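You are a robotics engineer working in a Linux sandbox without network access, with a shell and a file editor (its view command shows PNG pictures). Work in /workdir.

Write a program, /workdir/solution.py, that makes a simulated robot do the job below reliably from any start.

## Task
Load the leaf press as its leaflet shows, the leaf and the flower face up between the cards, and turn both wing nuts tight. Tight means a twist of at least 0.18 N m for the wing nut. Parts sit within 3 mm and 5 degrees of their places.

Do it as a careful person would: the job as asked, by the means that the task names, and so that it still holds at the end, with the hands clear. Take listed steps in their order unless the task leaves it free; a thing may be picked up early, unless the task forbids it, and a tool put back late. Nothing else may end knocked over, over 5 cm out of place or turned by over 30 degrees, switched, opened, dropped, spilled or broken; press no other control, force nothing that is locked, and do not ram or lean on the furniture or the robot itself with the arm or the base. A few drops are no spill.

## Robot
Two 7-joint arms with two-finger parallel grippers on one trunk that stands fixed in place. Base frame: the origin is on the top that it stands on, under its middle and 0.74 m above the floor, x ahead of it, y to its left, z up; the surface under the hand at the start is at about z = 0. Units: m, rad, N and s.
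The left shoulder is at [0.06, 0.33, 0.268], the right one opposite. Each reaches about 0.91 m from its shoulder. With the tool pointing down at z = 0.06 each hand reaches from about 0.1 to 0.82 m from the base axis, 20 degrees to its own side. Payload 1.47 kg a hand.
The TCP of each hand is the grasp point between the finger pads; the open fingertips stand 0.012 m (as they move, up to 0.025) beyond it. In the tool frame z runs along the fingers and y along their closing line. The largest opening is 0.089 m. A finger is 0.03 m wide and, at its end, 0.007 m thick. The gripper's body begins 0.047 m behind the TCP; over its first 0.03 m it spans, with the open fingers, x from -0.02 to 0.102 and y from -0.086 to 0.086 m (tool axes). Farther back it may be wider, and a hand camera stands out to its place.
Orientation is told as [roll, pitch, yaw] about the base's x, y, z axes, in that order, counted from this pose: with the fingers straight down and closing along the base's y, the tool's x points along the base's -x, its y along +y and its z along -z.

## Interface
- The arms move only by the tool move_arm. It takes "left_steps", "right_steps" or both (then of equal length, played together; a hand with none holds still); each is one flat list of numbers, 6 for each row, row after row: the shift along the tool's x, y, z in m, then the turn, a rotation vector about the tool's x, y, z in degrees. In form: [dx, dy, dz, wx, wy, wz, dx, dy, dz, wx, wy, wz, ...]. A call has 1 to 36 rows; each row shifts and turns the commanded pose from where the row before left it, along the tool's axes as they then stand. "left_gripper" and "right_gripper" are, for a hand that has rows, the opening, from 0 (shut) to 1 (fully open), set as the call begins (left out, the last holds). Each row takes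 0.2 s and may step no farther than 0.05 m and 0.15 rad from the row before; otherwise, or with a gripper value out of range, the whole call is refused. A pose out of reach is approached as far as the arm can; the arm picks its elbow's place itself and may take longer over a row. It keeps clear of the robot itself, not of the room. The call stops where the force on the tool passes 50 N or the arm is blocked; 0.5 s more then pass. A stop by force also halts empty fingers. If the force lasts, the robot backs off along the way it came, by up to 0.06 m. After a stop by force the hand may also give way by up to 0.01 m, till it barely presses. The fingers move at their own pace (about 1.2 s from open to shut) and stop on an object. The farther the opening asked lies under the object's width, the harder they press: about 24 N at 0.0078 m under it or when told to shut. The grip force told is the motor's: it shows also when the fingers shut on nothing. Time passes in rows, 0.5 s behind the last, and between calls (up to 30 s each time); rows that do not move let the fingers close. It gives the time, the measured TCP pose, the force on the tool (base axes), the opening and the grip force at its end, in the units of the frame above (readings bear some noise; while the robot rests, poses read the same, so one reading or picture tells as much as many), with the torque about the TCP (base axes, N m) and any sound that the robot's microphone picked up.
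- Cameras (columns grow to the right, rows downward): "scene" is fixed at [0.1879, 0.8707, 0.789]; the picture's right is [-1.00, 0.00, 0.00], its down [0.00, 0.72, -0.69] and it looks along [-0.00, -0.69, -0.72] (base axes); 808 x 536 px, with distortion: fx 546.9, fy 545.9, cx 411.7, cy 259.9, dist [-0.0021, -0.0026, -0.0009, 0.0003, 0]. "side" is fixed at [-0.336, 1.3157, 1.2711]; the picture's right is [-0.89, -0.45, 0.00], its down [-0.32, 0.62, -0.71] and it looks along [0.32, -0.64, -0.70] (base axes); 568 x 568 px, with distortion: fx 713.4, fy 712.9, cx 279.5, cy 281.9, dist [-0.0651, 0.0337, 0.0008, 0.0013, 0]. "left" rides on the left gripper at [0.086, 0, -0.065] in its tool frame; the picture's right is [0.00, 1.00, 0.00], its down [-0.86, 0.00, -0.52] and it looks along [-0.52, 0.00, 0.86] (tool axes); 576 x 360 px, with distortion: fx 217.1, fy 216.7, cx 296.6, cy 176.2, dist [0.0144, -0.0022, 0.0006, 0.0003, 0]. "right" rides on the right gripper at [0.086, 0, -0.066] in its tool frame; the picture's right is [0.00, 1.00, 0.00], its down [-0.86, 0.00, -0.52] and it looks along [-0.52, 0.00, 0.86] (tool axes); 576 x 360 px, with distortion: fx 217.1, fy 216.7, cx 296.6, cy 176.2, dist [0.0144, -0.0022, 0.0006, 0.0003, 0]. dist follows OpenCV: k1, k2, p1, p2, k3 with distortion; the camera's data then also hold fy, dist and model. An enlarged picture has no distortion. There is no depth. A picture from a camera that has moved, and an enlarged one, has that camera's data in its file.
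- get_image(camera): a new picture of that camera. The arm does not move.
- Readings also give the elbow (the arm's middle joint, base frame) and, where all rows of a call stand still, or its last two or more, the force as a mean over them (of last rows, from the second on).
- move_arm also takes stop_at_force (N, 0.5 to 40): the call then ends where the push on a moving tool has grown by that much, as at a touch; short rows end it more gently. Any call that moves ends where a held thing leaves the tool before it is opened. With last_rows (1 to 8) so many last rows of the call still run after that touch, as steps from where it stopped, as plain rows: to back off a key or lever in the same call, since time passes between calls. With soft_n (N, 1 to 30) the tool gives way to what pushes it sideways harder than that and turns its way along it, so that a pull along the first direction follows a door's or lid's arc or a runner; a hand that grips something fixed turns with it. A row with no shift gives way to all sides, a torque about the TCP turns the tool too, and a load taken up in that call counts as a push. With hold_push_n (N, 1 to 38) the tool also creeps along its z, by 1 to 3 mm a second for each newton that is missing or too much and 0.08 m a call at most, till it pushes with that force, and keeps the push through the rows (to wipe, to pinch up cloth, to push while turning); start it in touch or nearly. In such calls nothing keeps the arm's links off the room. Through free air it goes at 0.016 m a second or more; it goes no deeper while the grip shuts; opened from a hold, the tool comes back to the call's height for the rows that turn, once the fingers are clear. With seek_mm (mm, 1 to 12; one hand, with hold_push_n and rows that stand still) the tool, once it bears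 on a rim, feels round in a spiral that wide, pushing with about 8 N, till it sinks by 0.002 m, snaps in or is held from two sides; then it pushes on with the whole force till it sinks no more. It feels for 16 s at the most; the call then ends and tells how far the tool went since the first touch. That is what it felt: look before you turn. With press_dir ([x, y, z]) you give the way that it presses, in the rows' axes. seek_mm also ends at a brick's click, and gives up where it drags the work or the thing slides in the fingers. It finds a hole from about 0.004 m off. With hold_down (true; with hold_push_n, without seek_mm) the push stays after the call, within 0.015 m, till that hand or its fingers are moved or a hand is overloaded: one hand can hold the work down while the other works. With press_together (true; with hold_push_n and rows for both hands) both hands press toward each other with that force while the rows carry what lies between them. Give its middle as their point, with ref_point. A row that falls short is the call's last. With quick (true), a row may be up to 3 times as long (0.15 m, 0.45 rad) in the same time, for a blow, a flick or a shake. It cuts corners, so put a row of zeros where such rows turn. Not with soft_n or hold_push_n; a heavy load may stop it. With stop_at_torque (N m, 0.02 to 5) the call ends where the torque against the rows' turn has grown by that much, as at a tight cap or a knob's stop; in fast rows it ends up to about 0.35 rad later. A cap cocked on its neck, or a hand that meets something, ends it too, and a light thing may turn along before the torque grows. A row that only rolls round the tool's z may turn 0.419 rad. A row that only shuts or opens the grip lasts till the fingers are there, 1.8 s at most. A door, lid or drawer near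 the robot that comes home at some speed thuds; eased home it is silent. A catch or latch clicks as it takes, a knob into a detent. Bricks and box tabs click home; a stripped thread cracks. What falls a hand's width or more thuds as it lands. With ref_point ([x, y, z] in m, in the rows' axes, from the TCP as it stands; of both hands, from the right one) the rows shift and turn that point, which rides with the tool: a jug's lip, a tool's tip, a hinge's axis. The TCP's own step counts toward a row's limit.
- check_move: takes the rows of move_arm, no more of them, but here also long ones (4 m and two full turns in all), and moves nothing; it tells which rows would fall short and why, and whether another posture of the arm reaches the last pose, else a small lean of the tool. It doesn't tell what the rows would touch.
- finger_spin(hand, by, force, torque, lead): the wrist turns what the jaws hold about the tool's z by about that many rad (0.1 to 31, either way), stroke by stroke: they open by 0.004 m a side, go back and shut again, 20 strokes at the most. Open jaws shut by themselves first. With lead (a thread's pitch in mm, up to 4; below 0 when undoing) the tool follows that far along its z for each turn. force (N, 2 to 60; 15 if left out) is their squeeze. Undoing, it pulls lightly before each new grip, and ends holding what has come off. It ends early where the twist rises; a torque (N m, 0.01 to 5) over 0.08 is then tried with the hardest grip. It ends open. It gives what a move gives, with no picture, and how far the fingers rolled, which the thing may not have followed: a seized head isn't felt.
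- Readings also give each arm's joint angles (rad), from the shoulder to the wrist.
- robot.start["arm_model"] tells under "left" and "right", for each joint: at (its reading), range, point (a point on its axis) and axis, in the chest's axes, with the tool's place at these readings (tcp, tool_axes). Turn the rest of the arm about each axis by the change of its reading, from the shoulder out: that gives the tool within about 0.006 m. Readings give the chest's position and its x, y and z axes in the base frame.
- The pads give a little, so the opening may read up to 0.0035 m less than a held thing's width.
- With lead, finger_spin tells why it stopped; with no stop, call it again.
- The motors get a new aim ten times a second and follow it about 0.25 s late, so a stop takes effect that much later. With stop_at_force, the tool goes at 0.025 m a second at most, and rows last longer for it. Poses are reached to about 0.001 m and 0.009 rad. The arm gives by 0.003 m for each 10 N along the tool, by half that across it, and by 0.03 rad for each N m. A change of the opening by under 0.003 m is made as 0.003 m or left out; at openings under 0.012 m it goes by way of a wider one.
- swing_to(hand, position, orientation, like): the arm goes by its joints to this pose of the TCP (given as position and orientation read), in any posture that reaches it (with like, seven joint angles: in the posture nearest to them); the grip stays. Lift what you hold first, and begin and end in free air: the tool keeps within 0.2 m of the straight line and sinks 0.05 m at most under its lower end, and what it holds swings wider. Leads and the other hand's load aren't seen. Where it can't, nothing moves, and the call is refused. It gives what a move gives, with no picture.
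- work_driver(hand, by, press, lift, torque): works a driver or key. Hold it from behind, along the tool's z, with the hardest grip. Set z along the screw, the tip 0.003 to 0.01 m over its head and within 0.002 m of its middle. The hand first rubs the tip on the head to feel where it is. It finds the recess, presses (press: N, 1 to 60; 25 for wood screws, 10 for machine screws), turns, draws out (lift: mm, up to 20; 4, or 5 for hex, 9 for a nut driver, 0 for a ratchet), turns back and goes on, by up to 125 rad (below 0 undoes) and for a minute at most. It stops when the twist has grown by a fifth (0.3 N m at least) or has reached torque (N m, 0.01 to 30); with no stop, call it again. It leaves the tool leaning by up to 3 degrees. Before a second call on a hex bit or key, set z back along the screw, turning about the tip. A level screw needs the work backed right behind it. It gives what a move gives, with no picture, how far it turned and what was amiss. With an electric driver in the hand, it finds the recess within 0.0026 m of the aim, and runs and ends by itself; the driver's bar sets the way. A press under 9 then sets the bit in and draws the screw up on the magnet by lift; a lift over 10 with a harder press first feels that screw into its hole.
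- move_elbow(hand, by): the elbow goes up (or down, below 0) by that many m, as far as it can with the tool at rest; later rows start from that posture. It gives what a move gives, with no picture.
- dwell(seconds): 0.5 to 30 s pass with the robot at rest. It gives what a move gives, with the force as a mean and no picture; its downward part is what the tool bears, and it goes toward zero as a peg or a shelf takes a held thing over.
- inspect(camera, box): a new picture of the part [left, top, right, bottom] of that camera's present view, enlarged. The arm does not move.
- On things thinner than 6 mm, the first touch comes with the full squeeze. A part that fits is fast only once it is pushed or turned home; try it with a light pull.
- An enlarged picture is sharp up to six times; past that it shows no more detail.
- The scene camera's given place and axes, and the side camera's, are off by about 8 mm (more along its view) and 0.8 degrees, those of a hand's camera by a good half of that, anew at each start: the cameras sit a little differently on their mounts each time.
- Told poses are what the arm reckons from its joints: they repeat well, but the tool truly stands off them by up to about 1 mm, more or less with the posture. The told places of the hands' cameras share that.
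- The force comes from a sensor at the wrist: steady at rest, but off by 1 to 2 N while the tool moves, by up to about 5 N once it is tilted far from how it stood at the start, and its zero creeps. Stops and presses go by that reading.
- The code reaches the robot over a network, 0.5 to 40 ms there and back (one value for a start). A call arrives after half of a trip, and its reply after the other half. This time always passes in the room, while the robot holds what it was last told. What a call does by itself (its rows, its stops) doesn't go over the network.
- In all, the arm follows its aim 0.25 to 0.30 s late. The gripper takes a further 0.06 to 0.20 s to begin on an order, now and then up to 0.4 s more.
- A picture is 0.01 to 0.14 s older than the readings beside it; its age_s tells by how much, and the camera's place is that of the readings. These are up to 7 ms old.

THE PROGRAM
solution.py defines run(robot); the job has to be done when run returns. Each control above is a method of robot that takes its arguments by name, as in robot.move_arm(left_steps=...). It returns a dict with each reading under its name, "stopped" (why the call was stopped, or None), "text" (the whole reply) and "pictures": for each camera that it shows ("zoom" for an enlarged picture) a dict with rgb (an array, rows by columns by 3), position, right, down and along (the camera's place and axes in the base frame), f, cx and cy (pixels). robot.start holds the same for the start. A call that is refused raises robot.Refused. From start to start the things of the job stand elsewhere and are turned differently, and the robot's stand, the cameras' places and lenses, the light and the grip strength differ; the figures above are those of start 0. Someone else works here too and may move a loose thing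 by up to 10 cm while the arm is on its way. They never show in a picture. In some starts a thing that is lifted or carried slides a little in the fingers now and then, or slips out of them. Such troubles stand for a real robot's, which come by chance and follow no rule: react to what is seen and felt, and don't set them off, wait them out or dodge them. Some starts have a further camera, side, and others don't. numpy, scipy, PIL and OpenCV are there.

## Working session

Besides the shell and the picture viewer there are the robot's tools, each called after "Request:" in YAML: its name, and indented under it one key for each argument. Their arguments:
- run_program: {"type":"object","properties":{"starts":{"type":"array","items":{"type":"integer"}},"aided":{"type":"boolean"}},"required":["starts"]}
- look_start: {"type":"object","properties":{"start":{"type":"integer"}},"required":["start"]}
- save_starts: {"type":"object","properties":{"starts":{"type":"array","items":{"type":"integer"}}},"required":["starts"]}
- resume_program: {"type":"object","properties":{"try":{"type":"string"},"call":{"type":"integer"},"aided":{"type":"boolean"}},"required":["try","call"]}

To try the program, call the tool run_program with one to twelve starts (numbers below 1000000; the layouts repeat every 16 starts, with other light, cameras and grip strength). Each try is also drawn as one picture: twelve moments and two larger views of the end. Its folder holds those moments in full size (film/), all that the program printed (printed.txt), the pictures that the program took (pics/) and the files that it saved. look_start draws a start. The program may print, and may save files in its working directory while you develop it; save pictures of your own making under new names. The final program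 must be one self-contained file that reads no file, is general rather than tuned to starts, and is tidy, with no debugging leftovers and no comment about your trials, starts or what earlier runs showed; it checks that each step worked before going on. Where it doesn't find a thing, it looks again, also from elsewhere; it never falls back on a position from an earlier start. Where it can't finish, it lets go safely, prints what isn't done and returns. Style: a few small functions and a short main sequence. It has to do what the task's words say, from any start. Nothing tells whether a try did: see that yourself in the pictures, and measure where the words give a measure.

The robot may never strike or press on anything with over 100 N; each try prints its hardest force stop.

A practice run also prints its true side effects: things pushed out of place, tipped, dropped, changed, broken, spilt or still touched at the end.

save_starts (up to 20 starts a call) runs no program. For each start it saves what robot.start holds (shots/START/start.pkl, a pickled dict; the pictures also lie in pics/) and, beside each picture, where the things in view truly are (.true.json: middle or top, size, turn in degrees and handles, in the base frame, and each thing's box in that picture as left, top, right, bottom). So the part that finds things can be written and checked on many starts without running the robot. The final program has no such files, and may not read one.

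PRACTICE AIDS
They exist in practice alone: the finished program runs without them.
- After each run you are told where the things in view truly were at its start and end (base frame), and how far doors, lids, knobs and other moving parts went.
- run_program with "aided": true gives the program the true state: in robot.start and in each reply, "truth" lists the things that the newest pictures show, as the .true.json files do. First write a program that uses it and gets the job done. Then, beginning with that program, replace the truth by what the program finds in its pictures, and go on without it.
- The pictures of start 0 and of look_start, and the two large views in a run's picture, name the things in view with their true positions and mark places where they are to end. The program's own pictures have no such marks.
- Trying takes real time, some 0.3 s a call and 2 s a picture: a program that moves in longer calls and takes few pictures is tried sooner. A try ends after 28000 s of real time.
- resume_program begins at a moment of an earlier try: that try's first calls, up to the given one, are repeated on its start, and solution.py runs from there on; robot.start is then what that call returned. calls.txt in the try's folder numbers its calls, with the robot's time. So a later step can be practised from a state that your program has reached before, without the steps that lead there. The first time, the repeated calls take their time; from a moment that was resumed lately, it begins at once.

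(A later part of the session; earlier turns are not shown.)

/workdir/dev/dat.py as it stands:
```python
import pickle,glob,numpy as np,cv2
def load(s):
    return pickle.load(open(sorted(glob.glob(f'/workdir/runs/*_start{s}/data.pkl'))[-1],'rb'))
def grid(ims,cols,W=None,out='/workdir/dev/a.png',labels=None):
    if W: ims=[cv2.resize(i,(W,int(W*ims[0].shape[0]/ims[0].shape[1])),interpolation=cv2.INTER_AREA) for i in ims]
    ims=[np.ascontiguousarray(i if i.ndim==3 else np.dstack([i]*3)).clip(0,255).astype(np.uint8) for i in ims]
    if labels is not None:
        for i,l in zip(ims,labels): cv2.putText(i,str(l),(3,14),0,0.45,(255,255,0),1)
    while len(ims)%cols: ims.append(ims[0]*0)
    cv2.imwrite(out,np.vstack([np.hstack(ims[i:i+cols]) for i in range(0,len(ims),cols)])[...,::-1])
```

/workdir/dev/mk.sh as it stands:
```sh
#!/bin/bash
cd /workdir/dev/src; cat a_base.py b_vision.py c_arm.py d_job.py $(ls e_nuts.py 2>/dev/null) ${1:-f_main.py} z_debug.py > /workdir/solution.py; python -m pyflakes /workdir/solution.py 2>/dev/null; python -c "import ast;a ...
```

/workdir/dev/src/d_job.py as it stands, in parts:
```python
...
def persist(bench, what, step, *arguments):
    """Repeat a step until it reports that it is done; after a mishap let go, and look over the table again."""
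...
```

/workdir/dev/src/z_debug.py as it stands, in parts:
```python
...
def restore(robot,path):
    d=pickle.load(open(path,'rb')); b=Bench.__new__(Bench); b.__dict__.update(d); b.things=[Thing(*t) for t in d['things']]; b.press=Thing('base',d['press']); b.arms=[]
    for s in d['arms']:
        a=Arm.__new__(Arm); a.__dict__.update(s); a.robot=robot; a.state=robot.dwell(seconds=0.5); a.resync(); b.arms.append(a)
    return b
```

```bash
cd /workdir; cat dev/src/d_job.py
```

```text
# ---------------------------------------------------------------- the workplace

class Bench:
    """The arms and what is known of the things on the table."""

    def __init__(self, robot):
        self.arms = [Arm(robot, "left"), Arm(robot, "right")]
        self.things = []  # what lies about loose
        self.slots = []  # where layers lay on their rests
        self.press = self.leaflets = None
        self.stack = []
        self.tight = []  # the ends of the press (1, -1) whose nuts are done
        self.tried = Counter()
        self.surveys = 0

    @property
    def stack_top(self):
        return SIZE["base"][2] + sum(SIZE[kind][2] for kind in self.stack)

    @property
    def press_top(self):
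        return self.stack_top + NUT_HEIGHT if self.tight else STUD_TOP

    def stud(self, end):
        return apply(self.press.pose, (end * STUD_X, 0, STUD_TOP - SIZE["base"][2]))

    def loose(self, kind):
        """The things of a kind that are not yet part of the press."""
        if kind == "nut":
            def fitted(pose):
                return pose[2, 3] > 0.03 and any(apart(pose, flat(*self.stud(end))) < 0.03 for end in self.tight)
        else:
            def fitted(pose):
                return apart(pose, self.press.pose) < 0.025 and abs(pose[:3, 0] @ self.press.pose[:3, 0]) > 0.995
        return [thing for thing in self.things if thing.kind == kind and not fitted(thing.pose)]

    def use(self, arm):
        for other in self.arms:
            if other is not arm:
                other.park()

    def gaps(self, points, skip=None):
        """How far the points stay from the leaflets and from each known thing."""
        beside = abs(points[:, 1:2] - self.leaflets[:, 1]) < 0.03
        ahead = np.where(beside, self.leaflets[:, 0], 1).min(1) + 0.5 * points[:, 2] - points[:, 0]
        gaps = [ahead.min()]
        for thing in self.things + [self.press]:
            if thing is not skip:
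                local = apply(inv(thing.pose), points)
                if thing.kind == "nut":
                    local = points - nut_middle(thing.pose)
                    gaps.append(np.maximum(norm(local[:, :2], axis=1) - 0.018, local[:, 2] - 0.009).min())
                else:
                    top = self.press_top - SIZE["base"][2] if thing is self.press else 0
                    sideways = (abs(local[:, :2]) - np.array(SIZE[thing.kind][:2]) / 2).max(1)
                    gaps.append(np.maximum(sideways, local[:, 2] - top).min())
        return np.array(gaps)

    def crowding(self, pose, opening, skip=None):
        """A cost for how near the hand comes to other things at this pose."""
        return np.maximum(0.018 - self.gaps(apply(pose, hand_points(opening)), skip), 0).sum()

    def choose(self, options, purpose):
        """Of (cost, poses, plan) take the cheapest whose poses one arm reaches, and clear the way for that arm.
        Choices that were made before for the same purpose count as dearer."""
        ranked = []
        for (cost, poses, plan), arm in product(options, self.arms):
            twists, radii = [abs(arm.twist(pose)) for pose in poses], np.array([arm.radius(pose) for pose in poses])
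            if max(twists) < 2.85 and radii.max() < 0.71:
                key = (purpose, arm.side, *np.round(split(poses[0]) / (0.03, 0.03, 1, 0.7, 0.2, 0.2)))
                cost += 0.002 * max(twists) + 0.02 * abs(radii - 0.42).max() + 0.002 * arm.parked
                ranked.append((cost + 0.004 * self.tried[key], key, arm, poses, plan))
        for _, key, arm, poses, plan in sorted(ranked, key=lambda item: item[0])[:120]:
            self.use(arm)
            if all(arm.reaches(pose) for pose in poses):
                self.tried[key] += 1
                log('choose',purpose,arm.side,_,split(poses[0]))
                return arm, plan
        raise Mishap(f"no hand reaches to {purpose}")


def survey(bench):
    """Look over the table from high up, each time from other places, and list what lies there."""
    x, shift, lean = ((0.36, 0, 0.17), (0.4, 0.09, 0.22), (0.31, -0.07, 0.17))[bench.surveys % 3]
    bench.surveys += 1
    views = []
    for arm in bench.arms:
        bench.use(arm)
        for y in (0.05, 0.3, 0.55):
            arm.travel(hand(x, arm.sign * y + shift, SURVEY_HEIGHT - 0.02, 0, lean), SURVEY_HEIGHT - 0.02)
            arm.grip(FULL_OPENING)
            views.append(arm.look())
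    slabs = find_slabs(views)
    for arm in bench.arms:
        if not arm.calibrated:
            calibrate(bench, arm, slabs)
    slabs = find_slabs(views)
    find_press(bench, slabs)
    nuts = [nut for nut in find_nuts(views, bench.press, bench.stack_top)
            if not any(slab.kind == "flower" and covers(slab, nut.pose, 0) for slab in slabs)]
    bench.things = slabs + sorted(nuts, key=lambda nut: apart(nut.pose, bench.press.pose))
    wanted = Counter(ORDER[len(bench.stack):] + ("nut",) * (2 - len(bench.tight)))
    bench.things = [thing for kind, count in wanted.items() for thing in bench.loose(kind)[:count]]
    if bench.leaflets is None:
        bench.leaflets = find_leaflets(views)
        bench.slots = [flat(*thing.pose[:2, 3], REST_TOP, yaw_of(thing.pose)) for thing in bench.things
                       if thing.kind not in ("board", "nut")]
        sideways = [thing.pose[1, 3] for thing in bench.things + [bench.press]]
        for arm in bench.arms:
            arm.lane_span = (min(sideways) + 0.1, max(sideways) - 0.1)
    log('survey',[(t.kind,*np.round(t.pose[:3,3]*1e3).astype(int).tolist(),int(np.degrees(yaw_of(t.pose)))) for t in bench.things+[bench.press]],bench.leaflets[bench.leaflets[:,0].argmin()])


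def find_press(bench, slabs):
    """Take the bare base, or else the slab nearest to where the press stood, for the press."""
    if bench.stack:
        slabs = sorted(slabs, key=lambda slab: apart(slab.pose, bench.press.pose))
        slabs = [slab for slab in slabs if slab.kind in ("base", bench.stack[-1])
                 and apart(slab.pose, bench.press.pose) < 0.15]
    else:
        slabs = [slab for slab in slabs if slab.kind == "base"]
    if slabs:
        pose = flat(*slabs[0].pose[:2, 3], SIZE["base"][2], yaw_of(slabs[0].pose))
        bench.press = Thing("base", facing(pose, bench.press.pose[:3, 0] if bench.stack else (1, 0, 0)))
    elif bench.press is None:
        raise Mishap("the press base was not seen")


def calibrate(bench, arm, slabs):
    """Find how the hand's camera truly sits, by looking at a card or blotter from all sides."""
    slabs = [slab for slab in slabs if slab.kind in ("card", "leaf", "flower")][:5]
    if not slabs:
        raise Mishap("no card was seen")
    slab = min(slabs, key=lambda slab: abs(arm.radius(slab.pose) - 0.42) + 0.1 * (slab.kind != "card"))
    pose = flat(*slab.pose[:2, 3], REST_TOP + SIZE[slab.kind][2], yaw_of(slab.pose))
    bench.use(arm)
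    views = []
    poses = [pose @ hand(0, 0, 0, turn) @ flat(-back, 0, -height) for turn in np.arange(4) * PI / 2
             for back, height in (((0, 0.08), (0.01, 0.16)) if round(turn / PI * 2) % 2 == 0 else ((0.06, 0.13),))]
    for goal in sorted(poses, key=lambda goal: round(arm.twist(goal), 1)):
        if abs(arm.twist(goal)) < 2.85 and arm.reaches(goal):
            arm.travel(goal)
            views.append(arm.look(pose, SLAB_VIEW))
    if len(views) < 3:
        raise Mishap("the card cannot be seen from enough sides")
    arm.mount, arm.calibrated = solve_mount(views, Thing(slab.kind, pose)), True


def persist(bench, what, step, *arguments):
    """Repeat a step until it reports that it is done; after a mishap let go, and look over the table again."""
    look_again = False
    for _ in range(TRIES):
        try:
            if look_again:
                let_go(bench)
                survey(bench)
            look_again = False
            if step(bench, *arguments):
                log('DONE',what,bench.arms[0].state['t'],bench.arms[1].state['t'])
                checkpoint(bench)
                return
        except Mishap as mishap:
            print(f"{what}: {mishap}")
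            look_again = True
    raise Unfinished(what)


def let_go(bench):
    """Put back what a hand still holds, and lift the hands clear."""
    for arm in bench.arms:
        origin, arm.taken_from = arm.taken_from, None
        if origin is not None and arm.holds():
            put_down(arm, origin)
        elif not arm.parked:
            if arm.read("gripper_force") > 4:
                arm.grip(arm.read("grip_width") + 0.008)
            arm.rise(max(LOOK_HEIGHT - arm.aim[2, 3], 0))


# ---------------------------------------------------------------- taking and putting

def take(arm, goal, width, spare, margin=0.012):
    """Bring the open fingers down to the goal and close them on something of this width. They may stop short
    of the goal by the spare distance, on the table or a rest."""
    arm.grip(min(width + margin, FULL_OPENING))
    approach = goal[:3, 2]
    arm.go(rigid(-0.07 * approach) @ goal)
    if arm.feel(0.04 * approach, 6, 0.004):
        raise Mishap("something is in the hand's way")
    arm.settle(rigid(-0.03 * approach) @ goal)
    short = arm.feel(0.03 * approach)
    if short > spare:
        raise Mishap("the fingers came down on something")
    if short:
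        arm.go(rigid(-0.0012 * approach) @ arm.aim)
    arm.grip(max(width - 0.006, 0))
    arm.follow([arm.aim])
    log('took',arm.read('grip_width'),arm.read('gripper_force'),short,arm.read('contact_force'))
    if not arm.holds() or abs(arm.read("grip_width") - width) > 0.004:
        raise Mishap("the fingers did not close on the part")
    arm.taken_from = arm.pose()


def carry(arm, goal):
    arm.travel(goal, CARRY_HEIGHT)
    if not arm.holds():
        raise Mishap("the part slipped out")


def release(arm):
    arm.taken_from = None
    arm.grip(arm.read("grip_width") + 0.012)
    arm.rise(max(CARRY_HEIGHT - arm.aim[2, 3], 0.04))


def put_down(arm, goal):
    """Carry the load over the goal, lower it until it is there or touches, and let go."""
    carry(arm, flat(0, 0, 0.03) @ goal)
    arm.feel((0, 0, -0.03), 4)
    release(arm)


def slab_grasps(slab):
    """(cost, hand pose in the slab's frame) for ways to take a slab by its long edges; the plain ones come first."""
    _, width, thickness = SIZE[slab.kind]
    offsets = (0, 0.03, -0.03) + ((0.06, -0.06) if thickness > 0.01 else ())
    leans = (0, 0.26, -0.26) + ((0.52, -0.45) if thickness > 0.01 else ())
    for offset, lean, azimuth in product(offsets, leans, (0, PI)):
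        depth = min(0.0068, slab.pose[2, 3] - 0.015 * abs(np.sin(lean)) - 0.0007)
        yield 0.15 * abs(offset) + 0.03 * abs(lean), hand(offset, 0, -depth, azimuth, lean) @ flat(0, 0, -fingertip(width))


def is_plain(grasp):
    return abs(grasp[0, 3]) < 1e-6 and abs(grasp[0, 2]) < 1e-6


def lookout(goal):
    """Where the hand stands to look at what it will take at the goal."""
    return goal @ flat(0, 0, -0.11)


def take_slab(bench, arm, slab, grasp):
    """Look at the slab from close by and take it."""
    for _ in range(3):
        arm.travel(lookout(slab.pose @ grasp))
        arm.grip(FULL_OPENING)
        before, slab.pose = slab.pose, fit_lying(arm.look(slab.pose, SLAB_VIEW), slab)
        if apart(before, slab.pose) < 0.008 and before[:3, 2] @ slab.pose[:3, 2] > 0.995:
            break
    goal = slab.pose @ grasp
    lowest = apply(goal, hand_points(SIZE[slab.kind][1]))[:, 2].min()
    goal = flat(0, 0, max(0.0005 - lowest, 0)) @ goal
    take(arm, goal, SIZE[slab.kind][1], 0.004)
    arm.rise(0.03)


def shift_slab(bench, slab, places):
    """Move a slab to the best of (cost, pose) that can be reached, taking it wherever the fingers find room."""
    opening = SIZE[slab.kind][1] + 0.012
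    options = [(cost + place_cost + bench.crowding(slab.pose @ grasp, opening, slab)
                + bench.crowding(place @ grasp, opening, slab),
                [slab.pose @ grasp, lookout(slab.pose @ grasp), place @ grasp], (grasp, place))
               for cost, grasp in slab_grasps(slab) for place_cost, place in places]
    arm, (grasp, place) = bench.choose(options, f"shift the {slab.kind}")
    take_slab(bench, arm, slab, grasp)
    put_down(arm, place @ inv(slab.pose) @ arm.taken_from)
    slab.pose = place


# ---------------------------------------------------------------- the press

def cramped(bench, pose):
    """By how much a press at this pose stands too near to the arms' columns or the trunk for the hands to work."""
    studs = apply(pose, [(STUD_X, 0, 0), (-STUD_X, 0, 0)])[:, :2]
    return max(0.16 - norm(studs, axis=1).min(),
               *[max(0.225 - arm.radius(pose), 0.2 - norm(studs - arm.foot, axis=1).min()) for arm in bench.arms], 0)


def make_room(bench):
    """Move the base a little if it stands where the hands cannot work on it."""
    if cramped(bench, bench.press.pose) < 0.02:
        return True
    outline = np.array(list(product(np.linspace(-0.105, 0.105, 15), (-0.036, 0, 0.036), (-0.015,))))
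    places = []
    for dx, dy, turn in product(np.arange(-0.02, 0.11, 0.01), np.arange(-0.08, 0.09, 0.01), np.arange(-0.6, 0.7, 0.15)):
        pose = flat(dx, dy, 0) @ bench.press.pose @ flat(0, 0, 0, turn)
        if cramped(bench, pose) < 0.018:
            gaps = bench.gaps(apply(pose, outline), bench.press)
            if gaps.min() > 0.012:
                places.append((cramped(bench, pose) + np.maximum(0.035 - gaps, 0).sum()
                               + 0.2 * np.hypot(dx, dy) + 0.01 * abs(turn), pose))
    if not places:
        return True
    places = sorted(places, key=lambda item: item[0])[:3]
    log('room',[(c,p[:2,3],yaw_of(p)) for c,p in places])
    shift_slab(bench, bench.press, places)
    bench.press.pose = facing(bench.press.pose, (1, 0, 0))
    return True


def sight_stud(bench, arm, end, reach):
    """Look at a stud's tip from where the hand stands, and shift the press's pose to match."""
    stud = flat(*bench.stud(end))
    tip = find_disc(arm.look(stud, [2 * reach + 0.008] * 2), stud, STUD_TIP_RADIUS, reach)
    if tip is None:
        raise Mishap("the stud is not where it was")
    bench.press.pose = rigid(tip - stud[:3, 3]) @ bench.press.pose


def sight_press(bench, arm, azimuth):
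    """Measure the press's pose by the stud under the camera and the base's long edges. Gives the view."""
    press = bench.press
    for _ in range(2):
        arm.travel(hand(*press.pose[:2, 3], LOOK_HEIGHT - 0.02, azimuth))
        arm.grip(FULL_OPENING)
        view = arm.look(press.pose, SLAB_VIEW)
        found = outlines(view, SIZE["base"], press.pose[:3, 3], 0.03, 0.5)
        if not found:
            raise Mishap("the press is not where it was")
        before, press.pose = press.pose, facing(found[0][1], press.pose[:3, 0])
        azimuth += wrap(yaw_of(press.pose) - yaw_of(before))
        if apart(before, press.pose) < 0.012:
            break
    end = 1 if arm.aim[:3, 0] @ press.pose[:3, 0] > 0 else -1
    sight_stud(bench, arm, end, 0.016)

    def about_stud(yaw):
        return flat(*bench.stud(end)[:2], SIZE["base"][2], yaw) @ flat(-end * STUD_X, 0, 0)

    match, pose = max((fit_slab(view, about_stud(yaw_of(press.pose) + turn), SIZE["base"], (0, 1, 0, 0, 0, 1), (0.0015,) * 2)
                       for turn in np.linspace(-0.04, 0.04, 9)), key=lambda item: item[0])
    press.pose = about_stud(yaw_of(pose))
    log('press',found[0][0],match,press.pose[:2,3],np.degrees(yaw_of(press.pose)),(inv(pose)@press.pose)[1,3]*1e3)
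    if match < 0.35:
        raise Mishap("the base's edges are not clear")
    return view


def seat_of(bench, kind):
    """The pose of the next layer once it lies in the press."""
    return flat(0, 0, bench.stack_top + SIZE[kind][2] - SIZE["base"][2]) @ bench.press.pose


def layer_is_in(bench, kind):
    """Whether the layer lies on top of the stack with both studs through it."""
    over = [(0, [bench.press.pose @ hand(0, 0, LOOK_HEIGHT - SIZE["base"][2], turn)], turn) for turn in (0, PI)]
    arm, turn = bench.choose(over, f"check layer {len(bench.stack) + 1}")
    view = sight_press(bench, arm, yaw_of(bench.press.pose) + turn)
    seat = seat_of(bench, kind)
    match, pose = fit_slab(view, seat, SIZE[kind], (1, 1, 1, 0, 0, 1), (0.002, 0.0015), bright=False)
    log('check',classify(view,seat).kind,match,(inv(seat)@pose)[:3,3]*1e3)
    return classify(view, seat).kind == kind and match > 0.4 and norm(pose[:3, 3] - seat[:3, 3]) < 0.005


def pose_in_hand(arm, kind, guess):
    """The pose of the held layer in the tool frame, from its long edges and the hole under the camera."""
    end = np.sign(guess[0, 0])
    view = arm.look(arm.pose() @ guess @ flat(end * 0.06, 0, 0), (0.1, 0.08))
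    match, pose = fit_slab(view, view.tool @ guess, (0.26, *SIZE[kind][1:]), (0, 1, 1, 0, 1, 1), (0.008, 0.004, 0.002), False)
    hole = find_disc(view, pose @ flat(end * STUD_X, 0, 0), HOLE_RADIUS, 0.015, hole=True)
    log('in hand',match,(inv(guess)@inv(view.tool)@pose)[:3,3]*1e3,Rotation.from_matrix((inv(guess)@inv(view.tool)@pose)[:3,:3]).as_rotvec()*1e3)
    if match < 0.5 or hole is None:
        raise Mishap(f"the {kind} does not sit right in the fingers")
    return inv(view.tool) @ pose @ flat(apply(inv(pose), hole)[0] - end * STUD_X, 0, 0)


def thread_layer(bench, arm, kind, seat, held):
    """Lower the held layer over the studs until it or the fingertips meet the stack, and let go."""
    drop = STUD_TOP + 0.008 - bench.stack_top
    hover = flat(0, 0, drop) @ seat
    carry(arm, hover @ inv(held))
    for _ in range(3):
        held = pose_in_hand(arm, kind, held)
        arm.settle(hover @ inv(held))
        height = arm.feel((0, 0, -drop - 0.004), 4) - 0.004
        log('lowered',height,arm.read('contact_force'),arm.read('moment'))
        if -0.003 < height < 0.0065:
            release(arm)
            return
        arm.go(hover @ inv(held))
    raise Mishap(f"the {kind} does not go over the studs")


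def add_layer(bench, kind):
    """Put the next layer into the press. A layer that cannot be taken by its middle is first laid on a free slot."""
    if bench.tried[kind, len(bench.stack)] and layer_is_in(bench, kind):
        bench.stack.append(kind)
        return True
    options, seat = [], seat_of(bench, kind)
    for slab in bench.loose(kind):
        for cost, grasp in slab_grasps(slab):
            cost += bench.crowding(slab.pose @ grasp, SIZE[kind][1] + 0.012, slab)
            poses = [slab.pose @ grasp, lookout(slab.pose @ grasp)]
            if is_plain(grasp):
                for turn, extra in ((0, 0), (PI, 0.05 * (kind in ("leaf", "flower")))):
                    goal = seat @ flat(0, 0, 0, turn) @ grasp
                    options.append((cost + extra, poses + [goal, lookout(goal)], (slab, grasp, turn)))
            elif bench.stack:
                options.append((cost + 0.003, poses, (slab, grasp, None)))
    if not options:
        raise Mishap(f"no {kind} was seen")
    arm, (slab, grasp, turn) = bench.choose(options, f"take layer {len(bench.stack) + 1}")
    if turn is None:
        free = [flat(0, 0, SIZE[kind][2]) @ slot for slot in bench.slots
                if all(apart(slot, thing.pose) > 0.05 for thing in bench.things)]
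        shift_slab(bench, slab, [(max(0.26 - min(other.radius(slot) for other in bench.arms), 0) / 5, slot @ flat(0, 0, 0, turn))
                                 for slot in free for turn in (0, PI)])
        return False
    sight_press(bench, arm, split(seat @ flat(0, 0, 0, turn) @ grasp)[3])
    take_slab(bench, arm, slab, grasp)
    bench.things.remove(slab)
    bench.tried[kind, len(bench.stack)] += 1
    thread_layer(bench, arm, kind, seat_of(bench, kind) @ flat(0, 0, 0, turn), inv(arm.taken_from) @ slab.pose)
    if not layer_is_in(bench, kind):
        raise Mishap(f"the {kind} does not lie in the press")
    bench.stack.append(kind)
    return True
```

```bash
cd /workdir; cat dev/src/e_nuts.py dev/src/f_main.py dev/src/z_debug.py; cat dev/off.py
```

```text
# ---------------------------------------------------------------- the wing nuts

def overlook(point, azimuth):
    """Where the hand stands for its camera to look almost straight down on a point."""
    return hand(point[0], point[1], max(point[2] + 0.06, CARRY_HEIGHT + 0.004), azimuth) @ flat(-0.068, 0, 0)


def look_down(bench, point, purpose, azimuths=np.arange(8) * PI / 4):
    """Bring a hand's camera over the point."""
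    goals = [overlook(point, azimuth) for azimuth in azimuths]
    arm, goal = bench.choose([(bench.crowding(goal, 0.04), [goal], goal) for goal in goals], purpose)
    arm.travel(goal)
    return arm


def sight_nut(bench, arm, nut):
    place = nut_middle(nut.pose)
    levels = (bench.stack_top,) if place[2] > 0.035 else (0, REST_TOP)
    nut.pose = fit_nut(arm.look(flat(*place), (0.07, 0.07)), place, levels)


def take_nut(bench, arm, nut, grasp, width, margin):
    """Look at the nut once more with the hand turned as it will take it, and take it."""
    before = nut.pose
    arm.travel(overlook(nut_middle(before), split(before @ grasp)[3]))
    sight_nut(bench, arm, nut)
    if before[:3, 2] @ nut.pose[:3, 2] < 0.9:
        raise Mishap("the nut lies otherwise than before")
    nut.pose = facing(nut.pose, before[:3, 0])
    take(arm, nut.pose @ grasp, width, 0.003, margin)
    arm.rise(0.03)


def stand_nut_up(bench, nut):
    """Take a lying nut by its wing tips and tip it onto its hub on the top board. Where the camera has no room
    on the wings' side, the nut is only laid there, turned a better way."""
    if nut.pose[2, 1] < 0:
        nut.pose = nut.pose @ flat(0, 0, 0, PI)
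    lying = nut.pose @ rigid(turn=(-PI / 2, 0, 0)) @ flat(0, 0, fingertip(NUT_SPAN) - 0.0055, -PI / 2)
    middle, options = flat(*bench.press.pose[:2, 3], bench.stack_top), []
    for ahead, turn, lean, extra in ((0.0225, 0, 1.1, 0), (0.0135, PI, 0, 0.1)):
        grasp = inv(nut.pose) @ lying @ hand(ahead, 0, 0, turn)
        for azimuth in np.arange(12) * PI / 6:
            held = hand(0, 0, 0, azimuth, lean) @ inv(grasp)
            low = apply(held, np.vstack(nut_pieces()))[:, 2].min()
            goal = middle @ flat(-held[0, 3], -held[1, 3], -low - 0.001) @ held @ grasp
            cost = extra + bench.crowding(nut.pose @ grasp, NUT_SPAN + 0.011, nut) + bench.crowding(goal, NUT_SPAN)
            look = overlook(nut_middle(nut.pose), split(nut.pose @ grasp)[3])
            options.append((cost, [nut.pose @ grasp, look, goal, flat(0, 0, 0.04) @ goal], (grasp, goal)))
    arm, (grasp, goal) = bench.choose(options, "stand a nut up")
    take_nut(bench, arm, nut, grasp, NUT_SPAN, 0.011)
    put_down(arm, goal)
    nut.pose = middle


def wing_grasp(azimuth):
    """The hand's pose, in an upright nut's frame, with its fingers on the faces of the wings."""
    return hand(0, 0, HUB_HEIGHT + 0.0015 + fingertip(0.014), azimuth)


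def strokes(bench, end):
    """(cost, poses, azimuth) for half turns of a hand over a stud that begin at the azimuth."""
    for azimuth in np.arange(16) * PI / 8:
        poses = [flat(*bench.stud(end)[:2], bench.stack_top) @ wing_grasp(azimuth - turn) for turn in np.linspace(0, PI, 5)]
        yield sum(bench.crowding(pose, 0.044, bench.press) for pose in poses), poses, azimuth


def start_nut(bench, nut, end):
    """Take an upright nut and set it on the tip of a stud."""
    options = [(cost + bench.crowding(nut.pose @ wing_grasp(turn), 0.01, nut),
                [nut.pose @ wing_grasp(turn), overlook(nut_middle(nut.pose), yaw_of(nut.pose) + turn),
                 overlook(bench.stud(end), azimuth - PI / 2), *poses], (turn, azimuth))
               for cost, poses, azimuth in strokes(bench, end) for turn in (0, PI)]
    arm, (turn, azimuth) = bench.choose(options, "set a nut on")
    take_nut(bench, arm, nut, wing_grasp(turn), WING_THICKNESS, 0.007)
    held = inv(arm.taken_from) @ nut.pose
    log('held',held[:3,3]*1e3)
    carry(arm, overlook(bench.stud(end), azimuth - PI / 2))
    sight_stud(bench, arm, end, 0.012)
    above = hand(*bench.stud(end), azimuth) @ flat(-held[0, 3], 0, -held[2, 3] - 0.004)
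    arm.go(flat(0, 0, 0.01) @ above)
    arm.settle(above)
    sunk = 0.004 - arm.feel((0, 0, -0.008), 3, 0.001)
    log('sunk',sunk,arm.error(above)*1e3,arm.read('contact_force'))
    if not 0.0013 < sunk < 0.0039:
        arm.rise(0.015)
        raise Mishap("the nut does not sit on the stud")
    return arm


def screw_down(bench, arm):
    """Turn the held nut down in half turns until it is tight."""
    x, y, _, azimuth = split(arm.pose())[:4]
    for count in range(22):
        z = arm.aim[2, 3]
        tight = arm.follow([hand(x, y, z, azimuth - turn) for turn in np.linspace(0, PI, 21)],
                           hold_push_n=6, stop_at_torque=0.12)
        log('stroke',count,split(arm.pose()),arm.read('contact_force'),arm.read('moment'),arm.read('grip_width'),arm.read('joint angles'))
        if tight:
            return
        z = arm.pose()[2, 3]
        arm.taken_from = None
        arm.rise(0.0015)
        arm.grip(0.044)
        arm.follow([hand(x, y, z, azimuth - turn) for turn in np.linspace(PI, 0, 9)])
        arm.settle(hand(x, y, z, azimuth))
        arm.grip(0)
    raise Mishap("the nut does not get tight")


def add_nut(bench, end):
    nuts = bench.loose("nut")
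    if not nuts:
        raise Mishap("no wing nut was seen")
    nut = min(nuts, key=lambda nut: apart(nut.pose, bench.press.pose))
    sight_nut(bench, look_down(bench, nut_middle(nut.pose), "look at a nut"), nut)
    if nut.pose[2, 2] < 0.5:
        stand_nut_up(bench, nut)
        return False
    arm = start_nut(bench, nut, end)
    bench.things.remove(nut)
    screw_down(bench, arm)
    raise Unfinished('test')
    bench.tight.append(end)
    return True


def first_look(bench):
    survey(bench)
    return True


def run(robot):
    bench = Bench(robot)
    try:
        for arm in bench.arms:
            arm.park()
        persist(bench, "finding the parts", first_look)
        persist(bench, "making room", make_room)
        for number, kind in enumerate(ORDER, 1):
            persist(bench, f"layer {number} ({kind})", add_layer, kind)
    except Unfinished as step:
        print(f"Not done: {step} and all after it.")
    let_go(bench)
    for arm in bench.arms:
        arm.park()




import pickle, os
np.set_printoptions(precision=4,suppress=True,linewidth=200)
VIEWS=[]
def fmt(a):
    if isinstance(a,(float,np.floating)): return '%.4g'%a
    if isinstance(a,(list,tuple)): return '['+' '.join(fmt(x) for x in a)+']'
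    return str(a)
def log(*a):
    with open('log.txt','a') as f: f.write(' '.join(fmt(x) for x in a)+'\n')
def note(arm,options):
    r=arm.state; ex=[l[:200] for l in r['text'].split('\n') if not l.startswith(('t:','left_','right_','chest','stopped')) and 'joints allow' not in l]
    if r['stopped'] or ex or arm.read('elbow')[2]<0.33: log(' *',r['t'],arm.side,split(arm.pose()),arm.read('contact_force'),'elb',arm.read('elbow')[2],(r['stopped'] or '')[:130],ex)
def keep(v):
    VIEWS.append(dict(rgb=v.rgb.astype(np.uint8),f=v.focal,c=v.centre,tool=v.tool,mount=v.arm.mount,side=v.arm.side,t=v.arm.state['t'])); log('pic',len(VIEWS)-1); pickle.dump(VIEWS[-1],open('v%03d.pkl'%(len(VIEWS)-1),'wb')); return v
def checkpoint(bench):
    t=max(a.state['t'] for a in bench.arms)
    d={k:v for k,v in bench.__dict__.items() if k not in('arms','things','press')}; d['things']=[(t_.kind,t_.pose) for t_ in bench.things]; d['press']=bench.press.pose
    d['arms']=[{k:v for k,v in a.__dict__.items() if k not in('robot','state')} for a in bench.arms]
    pickle.dump(d,open('cp_%d_%d.pkl'%(len(bench.stack),len(bench.tight)),'wb'))
def restore(robot,path):
    d=pickle.load(open(path,'rb')); b=Bench.__new__(Bench); b.__dict__.update(d); b.things=[Thing(*t) for t in d['things']]; b.press=Thing('base',d['press']); b.arms=[]
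    for s in d['arms']:
        a=Arm.__new__(Arm); a.__dict__.update(s); a.robot=robot; a.state=robot.dwell(seconds=0.5); a.resync(); b.arms.append(a)
    return b
import sys,glob,pickle,types,numpy as np,cv2
sys.path.insert(0,'/workdir/dev')
src=''.join(open(f'/workdir/dev/src/{n}.py').read() for n in ('a_base','b_vision','c_arm','d_job'))
try: src+=open('/workdir/dev/src/e_nuts.py').read()
except FileNotFoundError: pass
np.set_printoptions(precision=4,suppress=True,linewidth=200)
def fmt(a):
    if isinstance(a,(float,np.floating)): return '%.4g'%a
    if isinstance(a,(list,tuple)): return '['+' '.join(fmt(x) for x in a)+']'
    return str(a)
QUIET=[False]
def log(*a):
    if not QUIET[0]: print(' '.join(fmt(x) for x in a))
exec(compile(src,'src','exec'))
from dat import grid
def rundir(r): 
    return sorted(glob.glob(f'/workdir/runs/*_start{r}' if isinstance(r,int) else f'/workdir/runs/{r}*'))[-1]
def mkview(d,mount=None):
    v=View.__new__(View); v.rgb=d['rgb'].astype(np.float32); v.focal=d['f']; v.centre=np.array(d['c']); v.tool=d['tool']
    v.arm=types.SimpleNamespace(mount=d['mount'] if mount is None else mount,side=d['side']); return v
def V(r,i,mount=None):
    return mkview(pickle.load(open(f'{rundir(r)}/v{i:03d}.pkl','rb')),mount)
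def pix(v,pts):
    s=apply(inv(v.camera),pts); return v.focal*s[...,:2]/s[...,2:]+v.centre
def draw(v,pose,size,im=None,col=(255,0,0)):
    im=v.rgb.astype(np.uint8).copy() if im is None else im
    p=pix(v,apply(pose,[(a*size[0]/2,b*size[1]/2,0) for a,b in((1,1),(1,-1),(-1,-1),(-1,1))]))
    cv2.polylines(im,[np.round(p*16).astype(np.int32)],True,col,1,cv2.LINE_AA,4); return im
MOUNTS=pickle.load(open('/workdir/dev/mounts.pkl','rb'))
def oldview(p,s,cal=True):
    m=inv(p['tool'])@camera_pose(p)
    return mkview(dict(rgb=p['rgb'],f=p['f'],c=(p['cx'],p['cy']),tool=p['tool'],mount=m@MOUNTS[s,p['side']] if cal else m,side=p['side']))
def truths(d):
    seen={}
    for k,l in d.items():
        for p in (sum(l,[]) if k=='cal' else l):
            for t in p['truth']: seen[t['name'],round(t['centre'][0],2),round(t['centre'][1],2)]=t
    return list(seen.values())
NAMES={'press base':'base','corrugated card':'card','leaf blotter':'leaf','flower blotter':'flower','top board':'board','wing nut':'nut'}
if __name__=='__main__':
    r=sys.argv[1]; r=int(r) if r.isdigit() and (len(r)!=3 or r[0]!='0') else r
    ids=[]
    for a in sys.argv[3:]:
        lo,_,hi=a.partition('-'); ids+=range(int(lo),int(hi or lo)+1)
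    cols=int(sys.argv[2]); grid([V(r,i).rgb for i in ids],cols,min(1500//cols,760),labels=ids)
```

```bash
cd /workdir; tail -8 runs/020_start1/calls.txt | cut -c1-200; ls runs/020_start1 | grep -v '^v' ; tail -12 runs/020_start1/log.txt | cut -c1-200; tail -5 runs/019_start7/calls.txt | cut -c1-200; ls runs/019_start7/cp*; cat dev/dat.py; cat dev/lay.py; ls shots; ls shots/0
```

```text
274 475.0 s swing_to
275 476.1 s move_arm
276 476.2 s inspect
277 476.3 s inspect
278 477.6 s move_arm
279 485.3 s move_arm
280 487.7 s move_arm
281 490.3 s swing_to
calls.txt
cp_0_0.pkl
cp_1_0.pkl
cp_2_0.pkl
cp_3_0.pkl
cp_4_0.pkl
cp_5_0.pkl
cp_6_0.pkl
film
film.png
log.txt
pics
printed.txt
solution.py
pic 52
hole 0.9222 -0.3 -0
in hand 0.725 [-0.0201 -0.4723 -0.7779] [ 0.0162 14.0585  0.379 ]
 * 469.2 left [ 0.196  -0.0868  0.062  -1.5416  0.002  -0.01  ] [0.1 0.4 0.2] elb 0.545 stopped in row 21 (left hand): the force on the tool changed by as much as was asked; the commanded pose now lie
lowered 0.0008346 [0.1 0.4 0.2] [-0.03 -0.02 0.01]
choose check layer 6 left 0.0009199 [ 0.1948 -0.086   0.15   -1.5446 -0.     -0.    ]
pic 53
pic 54
stud 0.9902 -2.2 -3
press 0.8492 0.7321 [ 0.1952 -0.0864] -88.68 0.07879
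check board 1 [1.2258 1.0385 0.4349]
DONE layer 6 (board) 476.1 289.9
336 571.7 s inspect
337 573.0 s move_arm
338 580.9 s move_arm
339 583.0 s move_arm
340 585.5 s swing_to
runs/019_start7/cp_0_0.pkl
runs/019_start7/cp_1_0.pkl
runs/019_start7/cp_2_0.pkl
runs/019_start7/cp_3_0.pkl
runs/019_start7/cp_4_0.pkl
runs/019_start7/cp_5_0.pkl
runs/019_start7/cp_6_0.pkl
import pickle,glob,numpy as np,cv2
def load(s):
    return pickle.load(open(sorted(glob.glob(f'/workdir/runs/*_start{s}/data.pkl'))[-1],'rb'))
def grid(ims,cols,W=None,out='/workdir/dev/a.png',labels=None):
    if W: ims=[cv2.resize(i,(W,int(W*ims[0].shape[0]/ims[0].shape[1])),interpolation=cv2.INTER_AREA) for i in ims]
    ims=[np.ascontiguousarray(i if i.ndim==3 else np.dstack([i]*3)).clip(0,255).astype(np.uint8) for i in ims]
    if labels is not None:
        for i,l in zip(ims,labels): cv2.putText(i,str(l),(3,14),0,0.45,(255,255,0),1)
    while len(ims)%cols: ims.append(ims[0]*0)
    cv2.imwrite(out,np.vstack([np.hstack(ims[i:i+cols]) for i in range(0,len(ims),cols)])[...,::-1])
import json,glob,numpy as np,cv2
def things(s):
    out={}
    for f in glob.glob(f'/workdir/shots/{s}/pics/*.true.json')+glob.glob(f'/workdir/shots/{s}/*.true.json'):
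        for t in json.load(open(f))['things']:
            out[(t['name'],tuple(t['centre']))]=t
    return list(out.values())
if __name__=='__main__':
    ims=[]
    for s in range(16):
        im=np.full((330,660,3),255,np.uint8); k=380
        P=lambda p:(int(330-(p[1]-0.1)*k),int(300-p[0]*k))
        for t in things(s):
            a=np.radians(t['yaw']); c=np.array(t['centre'][:2]); u=np.array([np.cos(a),np.sin(a)]); v=np.array([-u[1],u[0]])
            pts=[P(c+u*i*t['size'][0]/2+v*j*t['size'][1]/2) for i,j in((1,1),(1,-1),(-1,-1),(-1,1))]
            col={'press base':(0,0,255),'corrugated card':(0,80,160),'leaf blotter':(0,160,0),'flower blotter':(255,100,0),'top board':(160,0,160),'wing nut':(0,180,220)}.get(t['name'],(0,0,0) if t['foot_top_z'][1]>0.06 else (180,180,180))
            cv2.polylines(im,[np.array(pts)],True,col,1,cv2.LINE_AA)
        for y in(0.33,-0.33):
            cv2.circle(im,P((0.06,y)),int(0.063*k),(0,0,0),1); cv2.circle(im,P((0.06,y)),int(0.18*k),(200,200,200),1)
        cv2.circle(im,P((0,0)),int(0.05*k),(0,0,0),1)
        cv2.putText(im,str(s),(5,20),0,0.7,(0,0,0),2); ims.append(im[:,:])
    cv2.imwrite('/workdir/dev/a.png',np.vstack([np.hstack(ims[i:i+3]) if i<15 else np.hstack([ims[15]]+[ims[0]*0+255]*2) for i in range(0,16,3)]))
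0
1
10
11
12
13
14
15
2
3
4
5
6
7
8
9
pics
start.pkl
```

```bash
cd /workdir; ls runs/020_start1/film | head -20; ls runs/020_start1/*.png; cat runs/020_start1/printed.txt | head -20
```

```text
00_0s.png
01_35s.png
02_54s.png
03_85s.png
04_106s.png
05_145s.png
06_176s.png
07_229s.png
08_269s.png
09_341s.png
10_402s.png
11_490s.png
runs/020_start1/film.png
```

View /workdir/runs/020_start1/film.png

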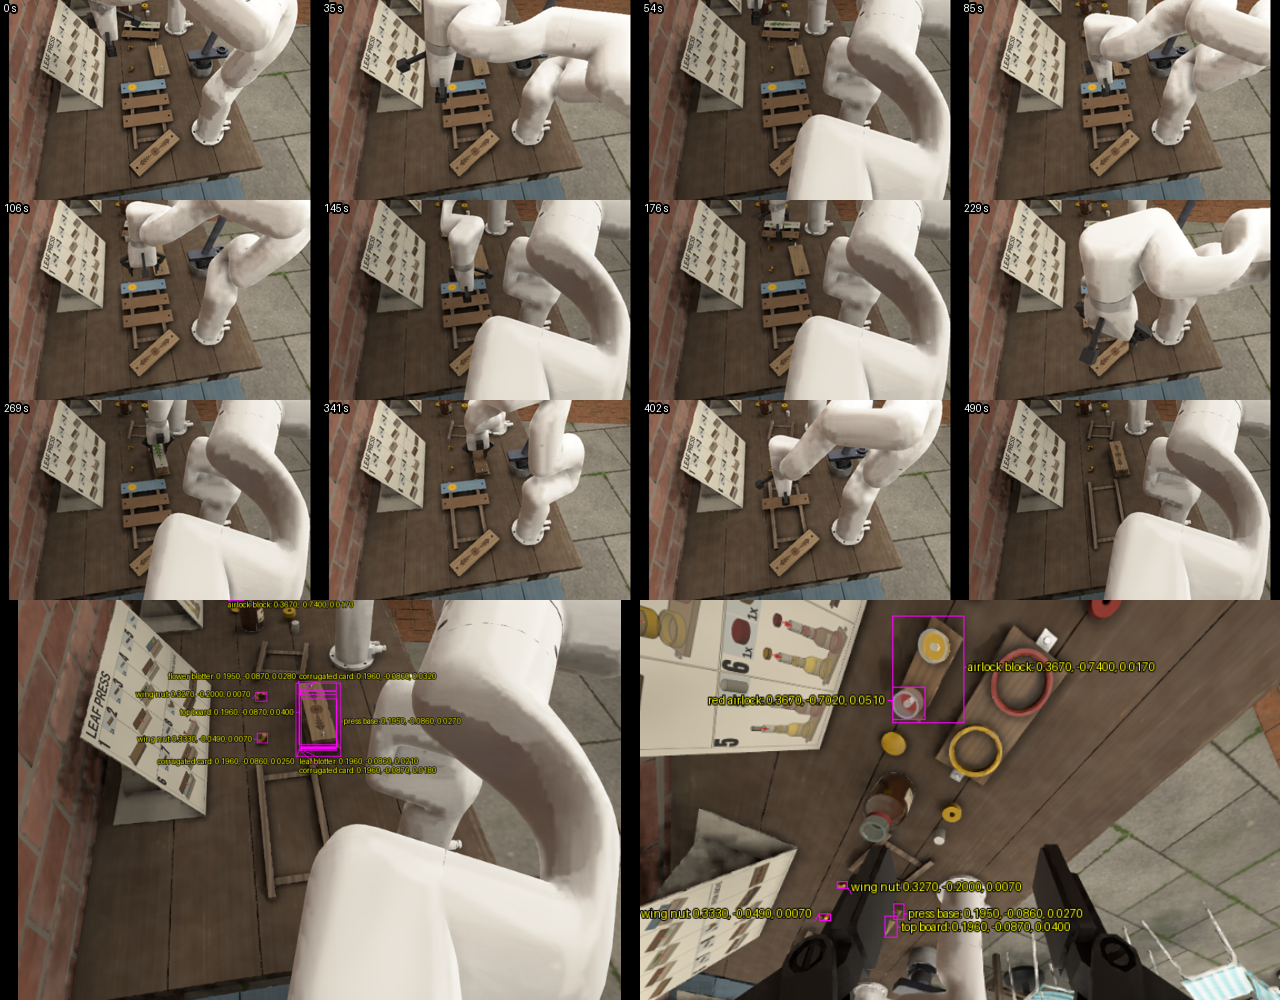

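```bash
cd /workdir; python dev/lay.py; cp dev/a.png dev/layouts.png
```

```text
(no output)
```

View /workdir/dev/layouts.png

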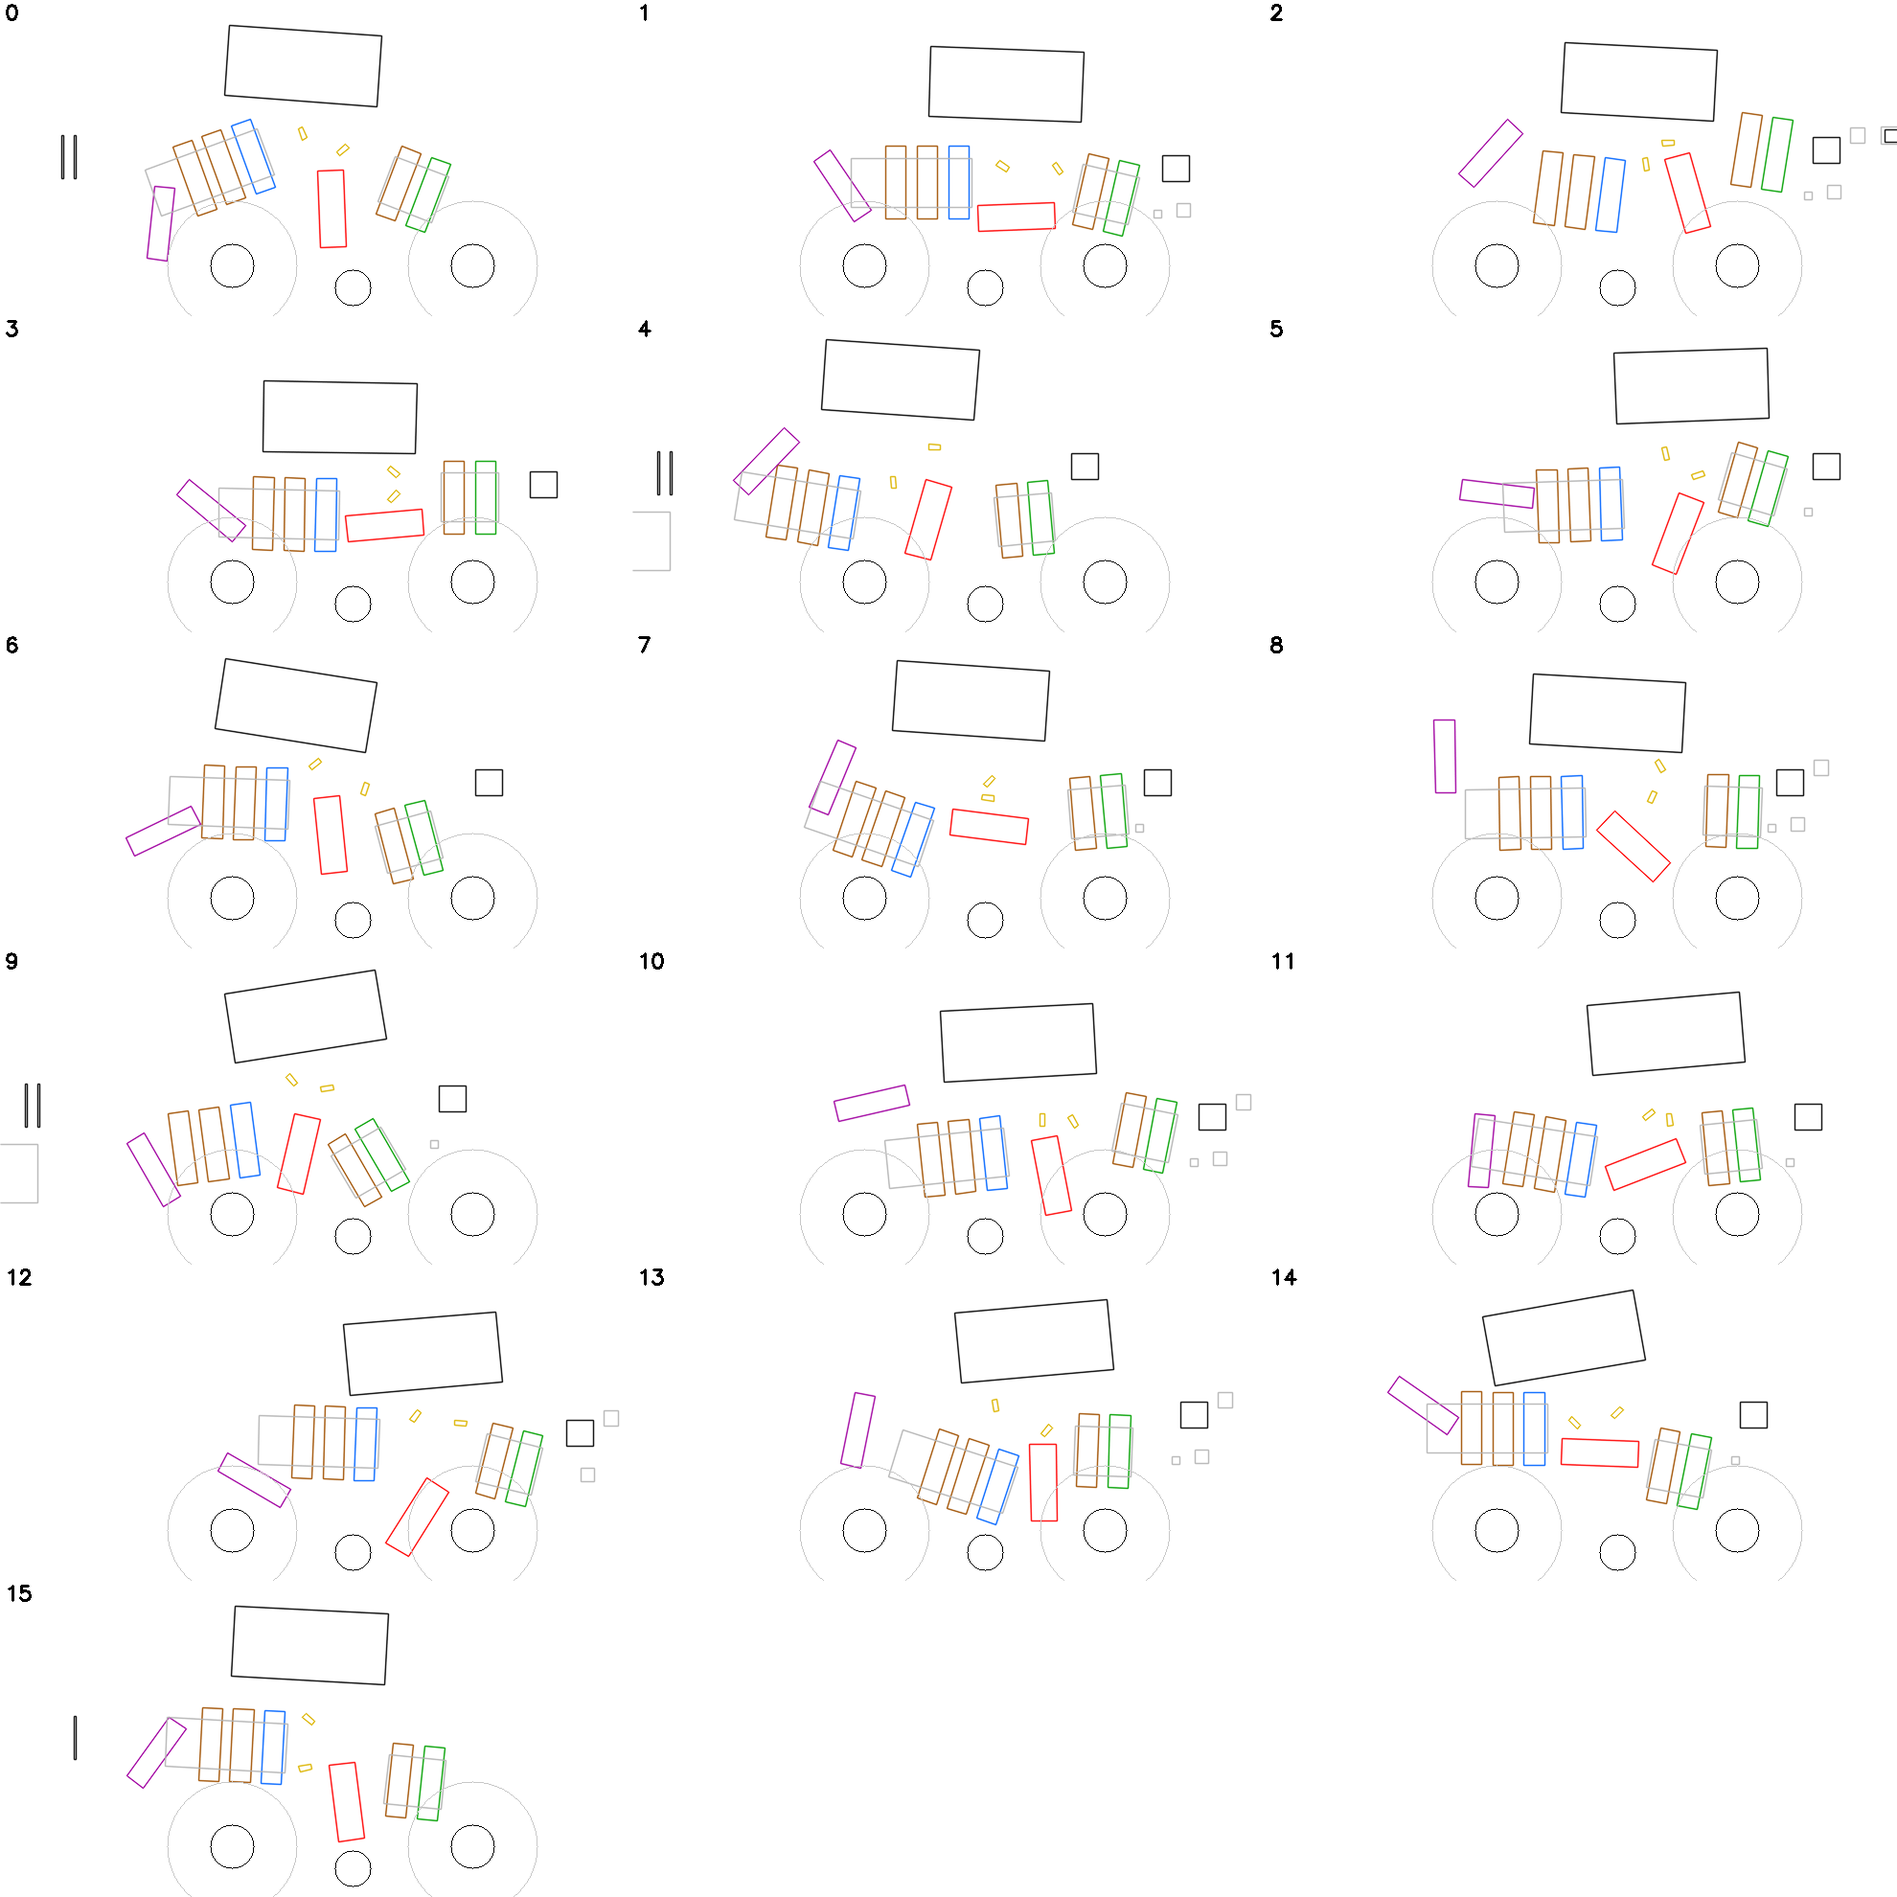

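```bash
cd /workdir; cat > dev/src/m_nuts.py <<'EOF'


def run(robot):
    bench = restore(robot, '/workdir/runs/020_start1/cp_6_0.pkl')
    try:
        for end in (1, -1):
            persist(bench, f"nut {end}", add_nut, end)
    except Unfinished as step:
        print(f"Not done: {step} and all after it.")
EOF
dev/mk.sh m_nuts.py; grep -n "^27[0-9]" runs/020_start1/calls.txt
```

```text
270:270 470.4 s move_arm
271:271 471.8 s move_arm
272:272 471.8 s check_move
273:273 473.5 s move_arm
274:274 475.0 s swing_to
275:275 476.1 s move_arm
276:276 476.2 s inspect
277:277 476.3 s inspect
278:278 477.6 s move_arm
279:279 485.3 s move_arm
```

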